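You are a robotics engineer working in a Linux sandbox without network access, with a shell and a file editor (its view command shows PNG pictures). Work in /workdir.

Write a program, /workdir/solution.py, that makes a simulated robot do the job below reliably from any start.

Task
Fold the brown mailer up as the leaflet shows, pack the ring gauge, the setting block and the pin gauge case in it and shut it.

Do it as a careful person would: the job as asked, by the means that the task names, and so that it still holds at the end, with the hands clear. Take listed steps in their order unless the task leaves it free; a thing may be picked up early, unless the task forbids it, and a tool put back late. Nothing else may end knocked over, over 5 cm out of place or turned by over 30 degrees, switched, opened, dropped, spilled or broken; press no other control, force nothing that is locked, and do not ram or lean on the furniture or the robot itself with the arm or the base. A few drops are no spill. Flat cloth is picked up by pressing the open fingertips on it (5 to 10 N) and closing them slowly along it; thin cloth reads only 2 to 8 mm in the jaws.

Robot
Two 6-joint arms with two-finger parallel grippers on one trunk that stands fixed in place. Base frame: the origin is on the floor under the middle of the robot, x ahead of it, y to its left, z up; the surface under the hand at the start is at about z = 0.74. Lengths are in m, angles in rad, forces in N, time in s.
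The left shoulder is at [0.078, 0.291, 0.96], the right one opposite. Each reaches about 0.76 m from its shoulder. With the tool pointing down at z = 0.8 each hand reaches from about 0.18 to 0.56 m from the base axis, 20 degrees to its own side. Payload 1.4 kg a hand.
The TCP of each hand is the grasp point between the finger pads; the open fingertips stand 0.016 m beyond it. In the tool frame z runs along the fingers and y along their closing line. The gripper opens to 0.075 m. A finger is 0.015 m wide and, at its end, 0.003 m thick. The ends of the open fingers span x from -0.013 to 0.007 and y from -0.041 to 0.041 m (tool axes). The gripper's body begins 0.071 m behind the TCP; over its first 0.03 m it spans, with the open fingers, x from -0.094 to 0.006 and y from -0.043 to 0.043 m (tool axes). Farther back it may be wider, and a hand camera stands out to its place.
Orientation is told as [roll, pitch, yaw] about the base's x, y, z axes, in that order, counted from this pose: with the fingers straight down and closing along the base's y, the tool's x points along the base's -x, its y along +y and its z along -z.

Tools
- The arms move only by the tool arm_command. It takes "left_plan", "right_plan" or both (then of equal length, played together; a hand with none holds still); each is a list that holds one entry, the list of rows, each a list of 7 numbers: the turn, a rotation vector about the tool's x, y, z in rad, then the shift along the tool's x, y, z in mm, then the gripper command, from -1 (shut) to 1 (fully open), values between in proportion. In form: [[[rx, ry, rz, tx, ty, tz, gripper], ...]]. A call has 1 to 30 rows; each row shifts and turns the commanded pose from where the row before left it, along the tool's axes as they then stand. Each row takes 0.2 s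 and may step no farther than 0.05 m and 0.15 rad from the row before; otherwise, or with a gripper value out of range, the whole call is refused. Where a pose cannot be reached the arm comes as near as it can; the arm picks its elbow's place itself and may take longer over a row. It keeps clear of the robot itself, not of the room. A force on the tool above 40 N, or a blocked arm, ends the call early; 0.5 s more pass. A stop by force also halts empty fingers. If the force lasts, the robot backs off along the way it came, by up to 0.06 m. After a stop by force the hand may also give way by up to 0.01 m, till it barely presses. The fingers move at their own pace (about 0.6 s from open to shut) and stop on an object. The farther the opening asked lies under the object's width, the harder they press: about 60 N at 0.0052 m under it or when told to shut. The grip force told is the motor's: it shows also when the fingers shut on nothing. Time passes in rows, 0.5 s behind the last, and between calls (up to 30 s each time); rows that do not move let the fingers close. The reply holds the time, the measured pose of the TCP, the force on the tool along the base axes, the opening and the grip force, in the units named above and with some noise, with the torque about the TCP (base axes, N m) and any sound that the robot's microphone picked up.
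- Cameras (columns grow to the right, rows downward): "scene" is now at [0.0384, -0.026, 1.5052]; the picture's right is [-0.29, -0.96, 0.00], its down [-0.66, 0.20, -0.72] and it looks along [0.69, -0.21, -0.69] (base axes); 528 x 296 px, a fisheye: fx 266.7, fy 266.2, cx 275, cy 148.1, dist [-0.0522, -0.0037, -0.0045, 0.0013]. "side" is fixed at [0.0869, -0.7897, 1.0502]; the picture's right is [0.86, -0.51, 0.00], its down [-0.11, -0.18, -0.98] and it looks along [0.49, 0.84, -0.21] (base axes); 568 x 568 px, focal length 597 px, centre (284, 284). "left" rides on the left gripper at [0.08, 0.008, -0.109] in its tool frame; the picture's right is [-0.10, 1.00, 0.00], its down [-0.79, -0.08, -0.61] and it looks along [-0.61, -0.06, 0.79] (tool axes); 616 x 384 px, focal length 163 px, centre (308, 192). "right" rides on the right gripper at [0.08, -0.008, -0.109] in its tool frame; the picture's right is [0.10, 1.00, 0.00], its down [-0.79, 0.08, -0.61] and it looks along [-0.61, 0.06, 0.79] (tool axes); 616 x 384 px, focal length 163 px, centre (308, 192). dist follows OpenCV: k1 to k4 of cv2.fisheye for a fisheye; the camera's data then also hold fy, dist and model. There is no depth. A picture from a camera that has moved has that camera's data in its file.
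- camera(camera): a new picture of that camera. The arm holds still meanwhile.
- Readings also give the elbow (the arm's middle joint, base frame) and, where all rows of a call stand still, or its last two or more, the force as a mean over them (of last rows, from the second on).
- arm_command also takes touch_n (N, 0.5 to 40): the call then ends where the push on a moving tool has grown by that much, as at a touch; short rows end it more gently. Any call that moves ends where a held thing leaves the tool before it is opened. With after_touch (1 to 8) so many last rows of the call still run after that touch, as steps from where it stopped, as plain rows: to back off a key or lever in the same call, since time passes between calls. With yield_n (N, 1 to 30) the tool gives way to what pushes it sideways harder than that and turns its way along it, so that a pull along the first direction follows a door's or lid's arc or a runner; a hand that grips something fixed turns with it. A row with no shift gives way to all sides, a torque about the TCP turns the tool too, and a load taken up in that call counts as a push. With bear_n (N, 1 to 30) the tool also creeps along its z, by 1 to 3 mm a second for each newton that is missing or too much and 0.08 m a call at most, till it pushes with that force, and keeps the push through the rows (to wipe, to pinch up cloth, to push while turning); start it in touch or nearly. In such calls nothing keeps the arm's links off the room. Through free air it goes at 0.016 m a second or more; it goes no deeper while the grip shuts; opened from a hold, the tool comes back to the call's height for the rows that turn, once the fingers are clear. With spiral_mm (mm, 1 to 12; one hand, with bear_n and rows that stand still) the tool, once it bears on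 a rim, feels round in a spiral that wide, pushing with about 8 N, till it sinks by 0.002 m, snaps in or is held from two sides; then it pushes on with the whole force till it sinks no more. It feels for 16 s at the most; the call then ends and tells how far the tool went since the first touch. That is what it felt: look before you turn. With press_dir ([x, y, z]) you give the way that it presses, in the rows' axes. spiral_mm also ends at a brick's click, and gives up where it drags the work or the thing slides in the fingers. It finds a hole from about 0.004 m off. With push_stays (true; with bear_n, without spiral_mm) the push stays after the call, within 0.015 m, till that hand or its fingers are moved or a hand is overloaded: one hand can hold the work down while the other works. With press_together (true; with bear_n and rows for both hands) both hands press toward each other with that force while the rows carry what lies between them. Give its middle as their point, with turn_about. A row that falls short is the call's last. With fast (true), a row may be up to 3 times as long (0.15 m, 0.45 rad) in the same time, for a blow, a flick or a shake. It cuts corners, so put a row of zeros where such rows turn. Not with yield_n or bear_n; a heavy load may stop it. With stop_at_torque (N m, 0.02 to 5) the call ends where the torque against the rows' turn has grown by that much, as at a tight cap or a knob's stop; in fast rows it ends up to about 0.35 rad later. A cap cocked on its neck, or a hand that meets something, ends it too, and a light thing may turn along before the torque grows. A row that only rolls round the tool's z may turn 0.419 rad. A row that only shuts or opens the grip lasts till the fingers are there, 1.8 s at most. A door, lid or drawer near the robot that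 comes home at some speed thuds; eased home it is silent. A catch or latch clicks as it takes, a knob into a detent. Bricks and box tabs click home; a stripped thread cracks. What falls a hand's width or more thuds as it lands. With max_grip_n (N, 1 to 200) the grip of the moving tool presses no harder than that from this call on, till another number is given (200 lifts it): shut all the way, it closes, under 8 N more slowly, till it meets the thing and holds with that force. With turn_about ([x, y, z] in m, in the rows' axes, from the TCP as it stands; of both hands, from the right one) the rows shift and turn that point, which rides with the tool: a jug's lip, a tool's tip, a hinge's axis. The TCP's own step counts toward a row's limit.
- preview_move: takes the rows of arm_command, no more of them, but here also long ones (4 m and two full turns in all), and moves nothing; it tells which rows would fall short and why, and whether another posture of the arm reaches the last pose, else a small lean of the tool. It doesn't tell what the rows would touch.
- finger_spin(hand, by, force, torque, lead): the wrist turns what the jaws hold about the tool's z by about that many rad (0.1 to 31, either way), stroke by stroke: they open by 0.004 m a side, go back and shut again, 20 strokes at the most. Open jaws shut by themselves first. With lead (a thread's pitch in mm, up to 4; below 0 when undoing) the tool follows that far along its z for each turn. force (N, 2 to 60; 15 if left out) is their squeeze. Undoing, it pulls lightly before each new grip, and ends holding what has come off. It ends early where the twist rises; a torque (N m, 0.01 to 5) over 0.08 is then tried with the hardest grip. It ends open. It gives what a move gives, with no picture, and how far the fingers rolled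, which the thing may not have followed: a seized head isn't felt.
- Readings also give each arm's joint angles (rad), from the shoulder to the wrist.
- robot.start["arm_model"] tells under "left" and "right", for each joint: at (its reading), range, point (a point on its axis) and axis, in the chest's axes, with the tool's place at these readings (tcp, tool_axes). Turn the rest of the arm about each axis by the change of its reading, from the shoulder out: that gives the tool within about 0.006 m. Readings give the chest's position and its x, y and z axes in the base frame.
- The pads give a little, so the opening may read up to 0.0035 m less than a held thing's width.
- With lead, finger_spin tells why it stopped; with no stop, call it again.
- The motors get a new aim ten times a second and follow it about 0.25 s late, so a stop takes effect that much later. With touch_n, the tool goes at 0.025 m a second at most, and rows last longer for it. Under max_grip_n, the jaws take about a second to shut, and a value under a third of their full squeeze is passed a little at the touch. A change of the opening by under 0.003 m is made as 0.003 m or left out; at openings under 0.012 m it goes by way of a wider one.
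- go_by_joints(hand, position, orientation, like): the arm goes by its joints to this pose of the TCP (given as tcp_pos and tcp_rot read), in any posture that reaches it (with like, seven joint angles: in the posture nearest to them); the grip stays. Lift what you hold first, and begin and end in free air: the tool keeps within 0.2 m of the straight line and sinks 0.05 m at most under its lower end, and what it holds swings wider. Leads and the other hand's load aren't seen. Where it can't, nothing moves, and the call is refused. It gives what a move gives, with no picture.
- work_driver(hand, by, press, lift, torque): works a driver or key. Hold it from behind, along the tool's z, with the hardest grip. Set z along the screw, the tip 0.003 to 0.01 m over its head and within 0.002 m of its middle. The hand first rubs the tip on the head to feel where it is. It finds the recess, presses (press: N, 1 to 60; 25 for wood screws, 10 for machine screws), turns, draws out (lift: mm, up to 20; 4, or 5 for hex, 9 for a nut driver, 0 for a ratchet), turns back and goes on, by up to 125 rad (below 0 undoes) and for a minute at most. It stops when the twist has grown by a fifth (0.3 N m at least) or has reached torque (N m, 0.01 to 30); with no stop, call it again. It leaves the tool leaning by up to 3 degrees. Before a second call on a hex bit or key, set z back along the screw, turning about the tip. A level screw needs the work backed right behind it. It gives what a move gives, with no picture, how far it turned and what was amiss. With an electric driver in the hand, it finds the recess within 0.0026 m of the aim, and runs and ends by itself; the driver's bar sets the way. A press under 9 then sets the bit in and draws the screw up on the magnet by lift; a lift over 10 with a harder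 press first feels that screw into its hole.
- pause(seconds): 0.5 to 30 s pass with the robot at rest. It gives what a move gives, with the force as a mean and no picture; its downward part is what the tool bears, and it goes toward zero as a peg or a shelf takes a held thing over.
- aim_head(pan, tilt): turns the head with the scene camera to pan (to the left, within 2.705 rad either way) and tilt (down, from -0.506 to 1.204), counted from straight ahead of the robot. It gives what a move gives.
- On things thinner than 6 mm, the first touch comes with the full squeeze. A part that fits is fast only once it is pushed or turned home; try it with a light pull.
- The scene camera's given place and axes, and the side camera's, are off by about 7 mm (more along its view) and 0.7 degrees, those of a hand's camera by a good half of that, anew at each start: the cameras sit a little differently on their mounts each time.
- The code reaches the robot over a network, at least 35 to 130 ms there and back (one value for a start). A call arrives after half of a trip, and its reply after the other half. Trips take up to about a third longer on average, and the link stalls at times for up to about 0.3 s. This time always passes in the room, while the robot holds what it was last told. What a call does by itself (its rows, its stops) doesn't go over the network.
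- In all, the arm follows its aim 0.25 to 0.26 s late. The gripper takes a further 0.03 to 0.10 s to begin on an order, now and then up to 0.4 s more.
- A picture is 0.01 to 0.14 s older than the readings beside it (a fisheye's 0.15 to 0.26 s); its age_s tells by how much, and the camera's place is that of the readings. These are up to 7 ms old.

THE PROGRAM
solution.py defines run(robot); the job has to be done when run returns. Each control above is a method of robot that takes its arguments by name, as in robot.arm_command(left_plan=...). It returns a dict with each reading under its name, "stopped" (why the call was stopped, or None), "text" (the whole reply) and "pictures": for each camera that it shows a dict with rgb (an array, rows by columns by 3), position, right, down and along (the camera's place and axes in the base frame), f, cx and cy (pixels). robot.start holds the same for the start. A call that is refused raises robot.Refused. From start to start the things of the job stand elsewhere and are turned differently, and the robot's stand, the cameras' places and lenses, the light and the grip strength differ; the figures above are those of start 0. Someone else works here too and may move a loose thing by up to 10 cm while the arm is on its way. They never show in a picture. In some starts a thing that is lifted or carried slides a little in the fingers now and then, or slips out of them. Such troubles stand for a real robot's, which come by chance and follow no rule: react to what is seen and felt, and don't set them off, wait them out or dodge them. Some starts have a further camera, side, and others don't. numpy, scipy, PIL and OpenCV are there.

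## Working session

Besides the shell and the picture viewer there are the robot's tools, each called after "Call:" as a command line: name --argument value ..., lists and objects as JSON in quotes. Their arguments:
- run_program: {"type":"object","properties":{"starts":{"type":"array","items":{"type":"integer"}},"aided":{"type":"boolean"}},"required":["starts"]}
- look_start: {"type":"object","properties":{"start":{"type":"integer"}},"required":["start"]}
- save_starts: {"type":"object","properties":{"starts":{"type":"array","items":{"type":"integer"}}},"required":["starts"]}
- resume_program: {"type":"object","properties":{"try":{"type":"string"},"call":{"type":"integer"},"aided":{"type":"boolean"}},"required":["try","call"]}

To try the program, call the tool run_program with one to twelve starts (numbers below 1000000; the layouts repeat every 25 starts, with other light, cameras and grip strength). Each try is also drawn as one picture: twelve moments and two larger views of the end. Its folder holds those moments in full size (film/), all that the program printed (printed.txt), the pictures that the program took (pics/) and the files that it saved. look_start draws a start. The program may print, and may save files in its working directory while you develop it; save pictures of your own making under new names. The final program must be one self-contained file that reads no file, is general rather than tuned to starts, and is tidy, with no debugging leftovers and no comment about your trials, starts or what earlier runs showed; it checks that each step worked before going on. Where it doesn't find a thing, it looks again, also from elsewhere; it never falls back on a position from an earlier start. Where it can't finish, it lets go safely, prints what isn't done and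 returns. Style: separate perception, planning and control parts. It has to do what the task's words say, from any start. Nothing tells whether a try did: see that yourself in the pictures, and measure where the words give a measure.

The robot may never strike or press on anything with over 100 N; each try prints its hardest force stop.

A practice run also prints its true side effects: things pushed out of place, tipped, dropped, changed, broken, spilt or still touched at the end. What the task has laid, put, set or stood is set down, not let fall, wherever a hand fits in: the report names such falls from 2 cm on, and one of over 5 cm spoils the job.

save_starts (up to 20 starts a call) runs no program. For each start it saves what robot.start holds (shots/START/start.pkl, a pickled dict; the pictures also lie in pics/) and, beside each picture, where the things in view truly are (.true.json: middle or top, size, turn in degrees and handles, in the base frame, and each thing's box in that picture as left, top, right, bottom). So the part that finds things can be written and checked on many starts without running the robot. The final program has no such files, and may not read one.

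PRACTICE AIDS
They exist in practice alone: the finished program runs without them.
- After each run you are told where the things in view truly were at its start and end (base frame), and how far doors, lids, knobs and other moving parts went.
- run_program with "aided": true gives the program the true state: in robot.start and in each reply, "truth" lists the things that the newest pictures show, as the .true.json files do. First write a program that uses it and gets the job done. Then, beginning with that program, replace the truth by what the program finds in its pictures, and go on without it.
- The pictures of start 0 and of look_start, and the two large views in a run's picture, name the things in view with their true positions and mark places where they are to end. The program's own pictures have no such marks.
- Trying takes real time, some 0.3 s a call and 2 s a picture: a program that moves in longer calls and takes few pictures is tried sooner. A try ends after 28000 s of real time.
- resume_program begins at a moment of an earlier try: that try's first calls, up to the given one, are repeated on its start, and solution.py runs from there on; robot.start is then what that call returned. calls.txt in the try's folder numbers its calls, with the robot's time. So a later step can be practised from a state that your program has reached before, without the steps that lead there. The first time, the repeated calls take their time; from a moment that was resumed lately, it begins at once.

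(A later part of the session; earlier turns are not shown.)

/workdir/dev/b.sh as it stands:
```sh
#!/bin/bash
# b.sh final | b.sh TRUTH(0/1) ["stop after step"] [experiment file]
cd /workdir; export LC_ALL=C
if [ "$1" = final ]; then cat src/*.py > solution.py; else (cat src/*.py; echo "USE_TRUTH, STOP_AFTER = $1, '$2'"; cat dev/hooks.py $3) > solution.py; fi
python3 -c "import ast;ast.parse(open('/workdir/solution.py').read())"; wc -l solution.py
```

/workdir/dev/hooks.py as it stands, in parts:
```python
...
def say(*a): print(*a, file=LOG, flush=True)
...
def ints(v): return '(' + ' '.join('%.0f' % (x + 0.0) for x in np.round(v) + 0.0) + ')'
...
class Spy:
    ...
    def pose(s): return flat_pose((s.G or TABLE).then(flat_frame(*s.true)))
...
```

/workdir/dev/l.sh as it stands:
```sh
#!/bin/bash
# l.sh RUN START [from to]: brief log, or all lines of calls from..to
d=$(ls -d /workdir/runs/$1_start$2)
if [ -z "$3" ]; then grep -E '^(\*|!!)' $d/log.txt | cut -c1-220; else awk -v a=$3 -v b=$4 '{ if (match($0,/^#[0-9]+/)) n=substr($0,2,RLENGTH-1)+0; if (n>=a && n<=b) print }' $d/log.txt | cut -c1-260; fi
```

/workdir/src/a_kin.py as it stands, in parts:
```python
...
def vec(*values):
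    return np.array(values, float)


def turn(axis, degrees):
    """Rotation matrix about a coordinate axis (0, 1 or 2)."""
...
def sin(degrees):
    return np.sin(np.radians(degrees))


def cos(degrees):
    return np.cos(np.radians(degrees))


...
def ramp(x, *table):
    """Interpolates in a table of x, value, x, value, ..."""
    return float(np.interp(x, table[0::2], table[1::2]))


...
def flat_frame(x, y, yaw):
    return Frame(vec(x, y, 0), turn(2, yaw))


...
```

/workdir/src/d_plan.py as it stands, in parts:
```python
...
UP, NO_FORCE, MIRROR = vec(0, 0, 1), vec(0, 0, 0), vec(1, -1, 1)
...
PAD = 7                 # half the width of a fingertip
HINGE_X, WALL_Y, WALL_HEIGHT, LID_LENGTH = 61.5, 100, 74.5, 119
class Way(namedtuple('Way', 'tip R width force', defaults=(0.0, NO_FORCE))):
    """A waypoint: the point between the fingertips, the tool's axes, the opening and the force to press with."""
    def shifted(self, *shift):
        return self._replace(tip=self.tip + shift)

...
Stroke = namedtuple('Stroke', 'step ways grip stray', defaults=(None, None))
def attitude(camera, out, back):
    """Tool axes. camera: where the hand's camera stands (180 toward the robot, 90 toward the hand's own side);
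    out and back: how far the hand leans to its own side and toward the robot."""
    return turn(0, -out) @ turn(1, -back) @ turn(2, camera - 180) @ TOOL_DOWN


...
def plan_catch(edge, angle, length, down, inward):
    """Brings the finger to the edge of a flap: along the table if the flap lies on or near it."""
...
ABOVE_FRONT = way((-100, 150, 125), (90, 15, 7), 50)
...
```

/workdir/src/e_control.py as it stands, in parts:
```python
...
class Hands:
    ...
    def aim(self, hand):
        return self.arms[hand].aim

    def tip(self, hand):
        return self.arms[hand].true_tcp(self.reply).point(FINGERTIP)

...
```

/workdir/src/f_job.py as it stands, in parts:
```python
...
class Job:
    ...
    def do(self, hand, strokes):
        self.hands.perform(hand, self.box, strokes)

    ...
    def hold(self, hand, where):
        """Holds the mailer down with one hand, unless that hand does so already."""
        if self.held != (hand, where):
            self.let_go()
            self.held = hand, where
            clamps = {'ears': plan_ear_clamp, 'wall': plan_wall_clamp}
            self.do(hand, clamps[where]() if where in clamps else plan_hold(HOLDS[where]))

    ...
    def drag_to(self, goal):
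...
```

```bash
cd /workdir; dev/l.sh 080 0
```

```text
* restored /workdir/runs/077_start0/marks.pkl 3
* == experiment (resume at 142; 0 s real)
* look #145 1s box (380 -1 1) err(1 0 0)
* look #149 1s box (399 -1 1) err(3 1 0)
* look #152 1s box (400 -1 1) err(4 1 0)
* out 5 lean 3 in 7 keep 0 F 1.1 (33 -4 13) rest 1.1 (400 -1 1)
* out 5 lean 3 in 11 keep 0 F 0.9 (53 -10 19) rest 0.9 (400 -1 1)
* out 5 lean 3 in 11 keep 3 F 1.2 (57 -14 21) rest 1.2 (400 -1 0)
* out 5 lean 8 in 7 keep 0 F 13.2 (6 3 -1) rest 0.1 (400 -1 0)
* out 5 lean 8 in 11 keep 0 F 0.2 (40 -5 14) rest 0.2 (402 0 0)
* out 5 lean 8 in 11 keep 3 F 0.0 (52 -9 23) rest 0.0 (403 0 -1)
* out 5 lean 14 in 7 keep 0 F 0.0 (27 -7 15) rest 0.0 (403 0 -1)
* out 5 lean 14 in 11 keep 0 F 14.1 (8 -3 2) rest 0.0 (404 0 -1)
* out 5 lean 14 in 11 keep 3 F 0.0 (47 -10 24) rest 0.0 (404 0 -1)
* out 22 lean 3 in 7 keep 0 F 0.0 (43 -15 23) rest 0.0 (404 0 -1)
* out 22 lean 3 in 11 keep 0 F 1.0 (65 -20 34) rest 1.0 (404 0 -1)
* out 22 lean 3 in 11 keep 3 F 0.9 (63 -17 31) rest 0.9 (405 0 -2)
* out 22 lean 8 in 7 keep 0 F 0.0 (36 -11 22) rest 0.0 (405 0 -2)
* out 22 lean 8 in 11 keep 0 F 0.5 (60 -15 35) rest 0.5 (407 0 -3)
* out 22 lean 8 in 11 keep 3 F 0.2 (59 -16 37) rest 0.2 (408 1 -3)
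* out 22 lean 14 in 7 keep 0 F 0.0 (45 -14 31) rest 0.0 (408 1 -3)
* out 22 lean 14 in 11 keep 0 F 0.0 (55 -13 37) rest 0.0 (408 1 -3)
* out 22 lean 14 in 11 keep 3 F 0.0 (63 -18 43) rest 0.0 (408 1 -3)
* PRINT DONE
* end 227 F=0 B=52 Lfe=0 Lbe=0 Lo=0 Lt=-0 Li=-0 Rfe=1 Ro=1 Rt=-0 Ri=0 Lw=22 Rbe=-1 Lid=0 T=0 Rw=-1
```

```bash
cd /workdir; cat > /tmp/x.py <<'E'
def experiment(j):
    j.drag_to(j.places[1]); j.hold('right','base against the front'); spy=j.robot
    j.do('left',[Stroke(30,[ABOVE_FRONT])])
    for out in (0,12,25):
      for yaw in (-15,0,15):
        res=''
        for lean in (6,11):
          for inward in (4,6,9):
            def e(a,r=73,**k):
                R=turn(2,yaw)@attitude(90,out,lean+0.2*a); w=66; outward=vec(-1,0,0)
                radial,normal=outward*cos(a)+UP*sin(a),UP*cos(a)-outward*sin(a); mid=-R[:,1]*np.sign(R[:,1]@outward)
                return Way(vec(-HINGE_X,42,0)+r*radial+mid*w/2+UP*PAD*abs(R[2,0])-outward*0-vec(PAD*abs(R[0,0]),0,0),R,w,normal*k.get('lift',0)-radial*k.get('inward',0)-UP*k.get('down',0))
            st=plan_catch(e,0,73,0.6*inward,inward); st[0]=Stroke(30,st[0].ways[1:])
            j.do('left',st); c=(j.hands.tip('left')-j.hands.aim('left').tip)[0]
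            j.do('left',[Stroke(8,[e(a,inward=inward,lift=ramp(a,0,0,14,3.5)) for a in (0,5,10,15,15)])]); F=spy.ang['front']; err=j.hands.tip('left')-j.hands.aim('left').tip
            j.do('left',[Stroke(8,[e(8,inward=inward*0.6,lift=1),e(6,inward=1),e(6,82),e(6,82).shifted(0,0,15)])])
            res+=' | L%d i%d c%.0f F%.0f e%.0f'%(lean,inward,c,F,err[0])
            j.box=flat_frame(*spy.pose())
        say('* out',out,'yaw',yaw,res,ints(spy.pose()))
E
dev/b.sh 1 "" /tmp/x.py
```

```text
1865 solution.py
```

Call:
resume_program --try "077_start0" --call 142 --aided true

```text
start 0: the program crashed; ended at 344 s after 52 calls; force stops 0; side effects: mailer is still touched; picture: runs/081_start0/film.png
truly, at the start (base frame, m): brown mailer middle [0.406, -0.03, 0.741], turned -68.0 degrees; ring gauge middle [0.526, 0.323, 0.748], turned -11.0 degrees; brown mailer inside top [0.409, -0.029, 0.743], turned -68.0 degrees; setting block middle [0.338, 0.319, 0.748], turned -43.0 degrees; pin gauge case middle [0.623, -0.304, 0.748], turned 59.0 degrees; brown mailer front wall middle [0.315, -0.067, 0.741], turned to 0.0 degrees (shut 90.0, open 0.0); brown mailer right front ear middle [0.364, -0.185, 0.741], turned to -0.0 degrees (shut 90.0, open 0.0); brown mailer left inner wall middle [0.323, 0.172, 0.741], turned to 0.0 degrees (shut 90.0, open 0.0); brown mailer left wall top middle [0.338, 0.136, 0.741], turned to 0.0 degrees (shut 90.0, open 0.0); brown mailer right outer wall middle [0.459, -0.16, 0.741], turned to -0.0 degrees (shut 90.0, open 0.0); brown mailer left front ear middle [0.268, 0.051, 0.741], turned to -0.0 degrees (shut 90.0, open 0.0); brown mailer left outer wall middle [0.353, 0.099, 0.741], turned to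 0.0 degrees (shut 90.0, open 0.0); brown mailer right wall top middle [0.474, -0.197, 0.741], turned to 0.0 degrees (shut 90.0, open 0.0); brown mailer back wall middle [0.496, 0.007, 0.741], turned to -0.0 degrees (shut 90.0, open 0.0); brown mailer left back ear middle [0.447, 0.124, 0.741], turned to 0.0 degrees (shut 90.0, open 0.0); brown mailer right inner wall middle [0.488, -0.233, 0.741], turned to 0.0 degrees (shut 90.0, open 0.0)
truly, at the end (base frame, m): brown mailer middle [0.407, 0.005, 0.741], turned -89.0 degrees; ring gauge middle [0.565, 0.336, 0.748], turned -9.0 degrees; brown mailer inside top [0.411, 0.005, 0.743], turned -89.0 degrees; setting block middle [0.36, 0.375, 0.748], turned 15.0 degrees; pin gauge case middle [0.623, -0.304, 0.748], turned 59.0 degrees; brown mailer back wall middle [0.491, 0.007, 0.771], turned to 52.7 degrees (shut 90.0, open 0.0); brown mailer front wall middle [0.309, 0.002, 0.742], turned to 0.1 degrees (shut 90.0, open 0.0); brown mailer right outer wall middle [0.41, -0.135, 0.741], turned to 0.0 degrees (shut 90.0, open 0.0); brown mailer left front ear middle [0.307, 0.13, 0.742], turned to 0.0 degrees (shut 90.0, open 0.0); brown mailer right back ear middle [0.493, -0.121, 0.769], turned to -1.3 degrees (shut 90.0, open 0.0); brown mailer left outer wall middle [0.403, 0.145, 0.741], turned to 0.0 degrees (shut 90.0, open 0.0); brown mailer right front ear middle [0.313, -0.125, 0.742], turned to 1.1 degrees (shut 90.0, open 0.0); brown mailer left back ear middle [0.487, 0.134, 0.769], turned to 0.0 degrees (shut 90.0, open 0.0); brown mailer lid middle [0.549, 0.008, 0.847], turned to 0.4 degrees (shut 90.0, open 0.0); brown mailer right wall top middle [0.411, -0.175, 0.742], turned to 0.1 degrees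 (shut 90.0, open 0.0); brown mailer left wall top middle [0.402, 0.185, 0.742], turned to 0.2 degrees (shut 90.0, open 0.0)
truly, parts that move: brown mailer front wall turns from 90 (shut) to 0 (open) degrees: 0 at the start, 0 to 14.2 on the way, 0.1 at the end; brown mailer right front ear turns from 90 (shut) to 0 (open) degrees: -0 at the start, -0 to 1.3 on the way, 1.1 at the end; brown mailer left inner wall turns from 90 (shut) to 0 (open) degrees: 0 at the start, -0.1 to 0 on the way, -0.1 at the end; brown mailer left wall top turns from 90 (shut) to 0 (open) degrees: 0 at the start, 0 to 0.2 on the way, 0.2 at the end; brown mailer right outer wall turns from 90 (shut) to 0 (open) degrees: -0 at the start, -0 to -0 on the way, 0 at the end; brown mailer left front ear turns from 90 (shut) to 0 (open) degrees: -0 at the start, -0 to -0 on the way, 0 at the end; brown mailer left outer wall turns from 90 (shut) to 0 (open) degrees: 0 at the start, 0 to 0 on the way, 0 at the end; brown mailer right wall top turns from 90 (shut) to 0 (open) degrees: 0 at the start, -0.8 to 0.1 on the way, 0.1 at the end
Could not experiment: a move fell short: out of reach
Traceback (most recent call last):
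  File "solution.py", line 1836, in run
    try: step()
         ~~~~^^
  File "solution.py", line 1834, in <lambda>
    for name, step in [('experiment', lambda: experiment(job))] if 'experiment' in globals() else job.steps()[first:]:
                                              ~~~~~~~~~~^^^^^
  File "solution.py", line 1860, in experiment
    j.do('left',st); c=(j.hands.tip('left')-j.hands.aim('left').tip)[0]
    ~~~~^^^^^^^^^^^
  File "solution.py", line 1400, in do
    self.hands.perform(hand, self.box, strokes)
    ~~~~~~~~~~~~~~~~~~^^^^^^^^^^^^^^^^^^^^^^^^^
  File "solution.py", line 1316, in perform
    self.move({hand: [way.for_hand(hand).out_of(frame) for way in stroke.ways]}, stroke.step, stroke.grip)
    ~~~~~~~~~^^^^^^^^^^^^^^^^^^^^^^^^^^^^^^^^^^^^^^^^^^^^^^^^^^^^^^^^^^^^^^^^^^^^^^^^^^^^^^^^^^^^^^^^^^^^^
  File "solution.py", line 1281, in move
    done = self.play(path[:CALL_ROWS], {'max_grip_n': grip} if grip else {})
  File "solution.py", line 1299, in play
    raise Trouble('a move fell short: ' + stopped)
<run_path>.Trouble: a move fell short: out of reach

During handling of the above exception, another exception occurred:

Traceback (most recent call last):
  File "solution.py", line 1838, in run
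    print(f'Could not {name}: {trouble}'); job.picture('scene'); job.give_up() if hasattr(job, 'give_up') else job.recover(); return
                                                                                                               ~~~~~~~~~~~^^
  File "solution.py", line 1427, in recover
    self.hands.back_off(hand)
    ~~~~~~~~~~~~~~~~~~~^^^^^^
  File "solution.py", line 1328, in back_off
    self.move({hand: [away, away.shifted(0, 0, max(0, 120 - away.tip[2]))]}, 12)
    ~~~~~~~~~^^^^^^^^^^^^^^^^^^^^^^^^^^^^^^^^^^^^^^^^^^^^^^^^^^^^^^^^^^^^^^^^^^^
  File "solution.py", line 1281, in move
    done = self.play(path[:CALL_ROWS], {'max_grip_n': grip} if grip else {})
  File "solution.py", line 1299, in play
    raise Trouble('a move fell short: ' + stopped)
<run_path>.Trouble: a move fell short: out of reach
```

```bash
cd /workdir; dev/l.sh 081 0
```

```text
* restored /workdir/runs/077_start0/marks.pkl 3
* == experiment (resume at 142; 0 s real)
* look #145 1s box (380 -1 1) err(1 0 0)
* look #149 1s box (397 -1 1) err(5 1 0)
* look #151 2s box (400 0 0) err(3 0 1)
* look #154 2s box (400 0 0) err(4 0 0)
* out 0 yaw -15  | L6 i4 c6 F1 e21 | L6 i6 c7 F0 e24 | L6 i9 c8 F0 e42 | L11 i4 c6 F1 e21 | L11 i6 c6 F14 e6 | L11 i9 c7 F0 e37 (400 0 0)
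!! #191 ['left hand out of reach, approached as far as the arm can: row 15 (row 15: the arm would meet the other arm; short by 0.006 m and 0.017 rad)']
* PRINT Could not experiment: a move fell short: out of reach
!! #194 ['left hand out of reach, approached as far as the arm can: row 8 (row 8: the arm would meet the other arm; short by 0.01 m and 0.0 rad)']
* CRASH Traceback (most recent call last):
* end 194 F=0 B=53 Lfe=0 Lbe=0 Lo=0 Lt=0 Li=-0 Rfe=1 Ro=0 Rt=0 Ri=0 Lw=22 Rbe=-1 Lid=0 T=0 Rw=-1
```

```bash
cd /workdir; ls; wc -l src/*; cat dev/b.sh; cat dev/l.sh
```

```text
dev
pics
runs
shots
solution.py
src
start0
  143 src/a_kin.py
  123 src/b_model.py
  215 src/c_see.py
  105 src/c_see2.py
   43 src/c_see3.py
  457 src/d_plan.py
   94 src/d_plan2.py
  148 src/e_control.py
  392 src/f_job.py
 1720 total
#!/bin/bash
# b.sh final | b.sh TRUTH(0/1) ["stop after step"] [experiment file]
cd /workdir; export LC_ALL=C
if [ "$1" = final ]; then cat src/*.py > solution.py; else (cat src/*.py; echo "USE_TRUTH, STOP_AFTER = $1, '$2'"; cat dev/hooks.py $3) > solution.py; fi
python3 -c "import ast;ast.parse(open('/workdir/solution.py').read())"; wc -l solution.py
#!/bin/bash
# l.sh RUN START [from to]: brief log, or all lines of calls from..to
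d=$(ls -d /workdir/runs/$1_start$2)
if [ -z "$3" ]; then grep -E '^(\*|!!)' $d/log.txt | cut -c1-220; else awk -v a=$3 -v b=$4 '{ if (match($0,/^#[0-9]+/)) n=substr($0,2,RLENGTH-1)+0; if (n>=a && n<=b) print }' $d/log.txt | cut -c1-260; fi
```

```bash
cd /workdir; cat src/a_kin.py src/b_model.py
```

```text
"""Folds the brown mailer, packs the three gauges into it and shuts it.

Lengths are in mm and angles in degrees unless a name says otherwise. The "table frame" is the base frame
lowered to the table top. The "box frame" lies under the middle of the mailer's base, x toward the lid.
"""
import re
from collections import namedtuple
from itertools import product

import cv2
import numpy as np
from scipy.ndimage import map_coordinates
from scipy.optimize import least_squares
from scipy.spatial import ConvexHull
from scipy.spatial.transform import Rotation

TABLE_Z = 0.74
SIDE = {'left': 1, 'right': -1}
OTHER = {'left': 'right', 'right': 'left'}


class Trouble(Exception):
    """A step did not work."""


# ----------------------------------------------------------------------------------------------------------------
# Geometry of the robot
# ----------------------------------------------------------------------------------------------------------------

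def vec(*values):
    return np.array(values, float)


def turn(axis, degrees):
    """Rotation matrix about a coordinate axis (0, 1 or 2)."""
    c, s = np.cos(np.radians(degrees)), np.sin(np.radians(degrees))
    i, j = (axis + 1) % 3, (axis + 2) % 3
    matrix = np.eye(3)
    matrix[i, i], matrix[i, j], matrix[j, i], matrix[j, j] = c, -s, s, c
    return matrix


def sin(degrees):
    return np.sin(np.radians(degrees))


def cos(degrees):
    return np.cos(np.radians(degrees))


def atan2(y, x):
    return np.degrees(np.arctan2(y, x))


def ramp(x, *table):
    """Interpolates in a table of x, value, x, value, ..."""
    return float(np.interp(x, table[0::2], table[1::2]))


def to_table(point_m):
    return (np.array(point_m, float) - [0, 0, TABLE_Z]) * 1000


class Frame(namedtuple('Frame', 'p R')):
    """A position with its axes."""

    def point(self, local):
        return np.asarray(local) @ self.R.T + self.p

    def local(self, point):
        return (np.asarray(point) - self.p) @ self.R

    def then(self, inner):
        return Frame(self.point(inner.p), self.R @ inner.R)

    def inverse(self):
        return Frame(-self.p @ self.R, self.R.T)


def flat_frame(x, y, yaw):
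    return Frame(vec(x, y, 0), turn(2, yaw))


def flat_pose(frame):
    return vec(*frame.p[:2], atan2(frame.R[1, 0], frame.R[0, 0]))


def nudge(change):
    """The frame that is shifted by the first three numbers and turned by the rotation vector of the last three."""
    return Frame(change[:3], Rotation.from_rotvec(change[3:], degrees=True).as_matrix())


TOOL_DOWN = np.diag([-1.0, 1.0, -1.0])
FINGERTIP = vec(0, 0, 16)
LINKS = SHOULDER_LINK, UPPER_ARM, FOREARM, WRIST_LINK = vec(20, 264, 252.24, 74)
FOREARM_BEND = 13.76
WRIST_TO_TCP = vec(44, 0, 166.3)
JOINT_LOW = vec(-148, -88, 2, -88, 2, -118)
JOINT_HIGH = vec(173, 118, 175, 88, 178, 118)


def shoulder(hand):
    return vec(60, 300 * SIDE[hand], 220)


def skeleton(hand, q):
    """The ends of the arm's four links, from the shoulder to the wrist."""
    slopes = vec(90, q[1], q[1] + q[2] - FOREARM_BEND, q[1] + q[2] + q[3])
    links = np.c_[sin(slopes), np.zeros(4), cos(slopes)] * LINKS[:, None]
    return shoulder(hand) + np.cumsum(links, 0) @ turn(2, SIDE[hand] * q[0])


def forward(hand, q):
    """The TCP's frame for six joint angles."""
    s = SIDE[hand]
    axes = turn(2, -s * q[0]) @ turn(1, q[1] + q[2] + q[3]) @ turn(0, -s * (q[4] - 90)) @ turn(2, -s * q[5])
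    return Frame(skeleton(hand, q)[-1] + axes @ WRIST_TO_TCP, axes)


def inverse(hand, tcp):
    """The joint angles for a TCP frame, and how far they are from the nearest limit (negative: out of reach)."""
    s, wrist = SIDE[hand], tcp.p - tcp.R @ WRIST_TO_TCP - shoulder(hand)
    swing = atan2(wrist[1], wrist[0])
    axes = turn(2, -swing) @ tcp.R
    pitch = atan2(axes[0, 2], axes[2, 2]) % 360
    out = np.hypot(wrist[0], wrist[1]) - SHOULDER_LINK - WRIST_LINK * sin(pitch)
    up = wrist[2] - WRIST_LINK * cos(pitch)
    reach = np.hypot(out, up)
    elbow = np.degrees(np.arccos(np.clip((reach ** 2 - UPPER_ARM ** 2 - FOREARM ** 2) / (2 * UPPER_ARM * FOREARM), -1, 1)))
    lift = atan2(out, up) - atan2(FOREARM * sin(elbow), UPPER_ARM + FOREARM * cos(elbow))
    bend = np.degrees(np.arcsin(np.clip(-axes[1, 2], -1, 1)))
    q = vec(-s * swing, lift, elbow + FOREARM_BEND, pitch - lift - elbow - FOREARM_BEND, 90 - s * bend,
            -s * atan2(axes[1, 0], axes[1, 1]))
    return q, min((q - JOINT_LOW).min(), (JOINT_HIGH - q).min(), (UPPER_ARM + FOREARM - reach) / 2)


def read_tcp(reply, hand):
    axes = Rotation.from_euler('xyz', reply[hand + '_tcp_rot']).as_matrix() @ TOOL_DOWN
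    return Frame(to_table(reply[hand + '_tcp_pos']), axes)


def read_joints(reply, hand):
    return inverse(hand, read_tcp(reply, hand))[0]


# ----------------------------------------------------------------------------------------------------------------
# Shapes of the mailer, the gauges and the robot, as convex solids
# ----------------------------------------------------------------------------------------------------------------

CARD = 2.8
HINGE_Z = CARD / 2
GAUGE_HEIGHT = 16


class Solid(namedtuple('Solid', 'corners planes')):
    """A convex body: its corners, and the planes n.x + d = 0 that bound it."""

    @staticmethod
    def around(corners):
        corners = np.array(corners, float)
        return Solid(corners, np.unique(ConvexHull(corners).equations.round(5), axis=0))

    @staticmethod
    def prism(outline, low, high):
        return Solid.around([(x, y, z) for x, y in outline for z in (low, high)])

    def distance(self, points):
        """How far points lie outside (near corners a little too low)."""
        return (points @ self.planes[:, :3].T + self.planes[:, 3]).max(-1)


def rectangle(x0, x1, y0, y1):
    return [(x0, y0), (x1, y0), (x1, y1), (x0, y1)]


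def circle(x, radius, corners=12):
    return [(x + radius * cos(a), radius * sin(a)) for a in np.arange(0, 360, 360 / corners)]


Panel = namedtuple('Panel', 'parent hinge axis outline solid')


def cut_blank():
    """The panels of the flat blank. Each turns about a hinge on its parent, positive toward the box's inside."""
    tuck = [(253.5, 88), (303, 88), (316, 83), (321, 70)]
    panels = {'base': (None, (0, 0), (1, 0), rectangle(-61.5, 61.5, -103.3, 103.3)),
              'front': ('base', (-61.5, 0), (0, 1), rectangle(-134.5, -61.5, -100, 100)),
              'back': ('base', (61.5, 0), (0, -1), rectangle(61.5, 134.6, -100, 100)),
              'lid': ('back', (134.6, 0), (0, -1), rectangle(134.6, 253.5, -92, 92)),
              'tuck': ('lid', (253.5, 0), (0, -1), tuck + [(x, -y) for x, y in tuck[::-1]])}
    ear = [(63.5, 100), (134.5, 100), (131.5, 136), (117, 159.5), (67, 159.5), (63.5, 156)]
    wing = [(136.5, 92), (246, 92), (223, 157.5), (189, 157.5), (165, 142), (148, 124), (140, 111), (136.5, 100)]
    for hand, s in SIDE.items():
        for name, parent, outline in (
                ('front ear', 'front', [(-x, y) for x, y in ear]), ('back ear', 'back', ear), ('wing', 'lid', wing),
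                ('outer', 'base', rectangle(-63, 63, 103.3, 176.3)),
                ('ridge', f'{hand} outer', rectangle(-60, 60, 176.3, 183.1)),
                ('inner', f'{hand} ridge', [(-59.5, 183.1), (59.5, 183.1), (55.5, 254), (-55.5, 254)])):
            panels[f'{hand} {name}'] = (parent, (0, s * outline[0][1]), (s, 0), [(x, s * y) for x, y in outline])
    return {name: Panel(parent, vec(*hinge, HINGE_Z), vec(*axis, 0), np.array(outline), Solid.prism(outline, 0, CARD))
            for name, (parent, hinge, axis, outline) in panels.items()}


PANELS = cut_blank()
FLAT = {name: 0.0 for name in PANELS if name != 'base'}


def panel_frames(box, angles):
    frames = {'base': box}
    for name in FLAT:
        panel = PANELS[name]
        fold = cv2.Rodrigues(np.radians(angles[name]) * panel.axis)[0]
        frames[name] = frames[panel.parent].then(Frame(panel.hinge - fold @ panel.hinge, fold))
    return frames


def blank_distance(points):
    """How far points on the table, in the box frame, lie outside the flat blank."""
    return np.min([panel.solid.distance(points * [1, 1, 0] + [0, 0, HINGE_Z]) for panel in PANELS.values()], 0)


def blank_outline(spacing=5):
    """Points along the cut edge of the flat blank, with their outward directions."""
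    points, normals = [], []
    for panel in PANELS.values():
        for a, b in zip(panel.outline, np.roll(panel.outline, -1, 0)):
            count = int(np.linalg.norm(b - a) / spacing)
            normal = vec(b[1] - a[1], a[0] - b[0], 0) / np.linalg.norm(b - a)
            points += [vec(*(a + (b - a) * (k + 0.5) / count), CARD) for k in range(count)]
            normals += [normal * np.sign(normal[:2] @ (a - panel.outline.mean(0)))] * count
    points, normals = np.array(points), np.array(normals)
    free = blank_distance(points + 6 * normals) > 3
    return points[free], normals[free]


OUTLINE, OUTWARD = blank_outline()

Gauge = namedtuple('Gauge', 'length width solid margin')


def gauge(length, width, outline):
    solid = Solid.prism(outline, 0, GAUGE_HEIGHT)
    return Gauge(length, width, solid, Solid.around(solid.corners * [1 + 12 / length, 1 + 12 / width, 1.1]))


GAUGES = {'setting block': gauge(60, 28, rectangle(-30, 30, -14, 14)), 'ring gauge': gauge(52, 52, circle(0, 26.3, 16)),
          'pin gauge case': gauge(85, 40, rectangle(-42.5, 42.5, -20, 20))}
HALO = Solid.prism(circle(0, 70, 8), 0, GAUGE_HEIGHT).corners

FINGER = Solid.around([(x, y, z) for x, thick, z in ((8, 4, 17), (-8, 4, 17), (8, 24, -64), (-92, 24, -64),
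                                                     (-92, 24, -52), (-36, 9, -16)) for y in (-1, thick)])
HAND_BODY = [Solid.prism(rectangle(-96, 8, -46, 46), -92, -66), Solid.prism(circle(-44, 34), -200, -88)]
HAND_CAMERA = Solid.prism(rectangle(-15, 100, -24, 24), -140, -98)
LINK_SOLIDS = [Solid.prism(circle(0, 50, 8), -45, length + 45) for length in LINKS[1:]]
BEAM = Solid.prism(rectangle(-100, 165, -420, 420), 100, 160)


def robot_solids(hand, q, width, with_camera):
    """One arm as a list of frames and solids."""
    tcp, ends = forward(hand, q), skeleton(hand, q)
    parts = [(tcp.then(Frame(vec(0, s * width / 2, 0), np.diag([1, s, 1]))), FINGER) for s in (1, -1)]
    parts += [(tcp, solid) for solid in HAND_BODY + [HAND_CAMERA] * with_camera]
    for a, b, solid in zip(ends, ends[1:], LINK_SOLIDS):
        along = b - a
        parts.append((Frame(a, turn(2, atan2(along[1], along[0])) @ turn(1, atan2(np.hypot(*along[:2]), along[2]))), solid))
    return parts
```

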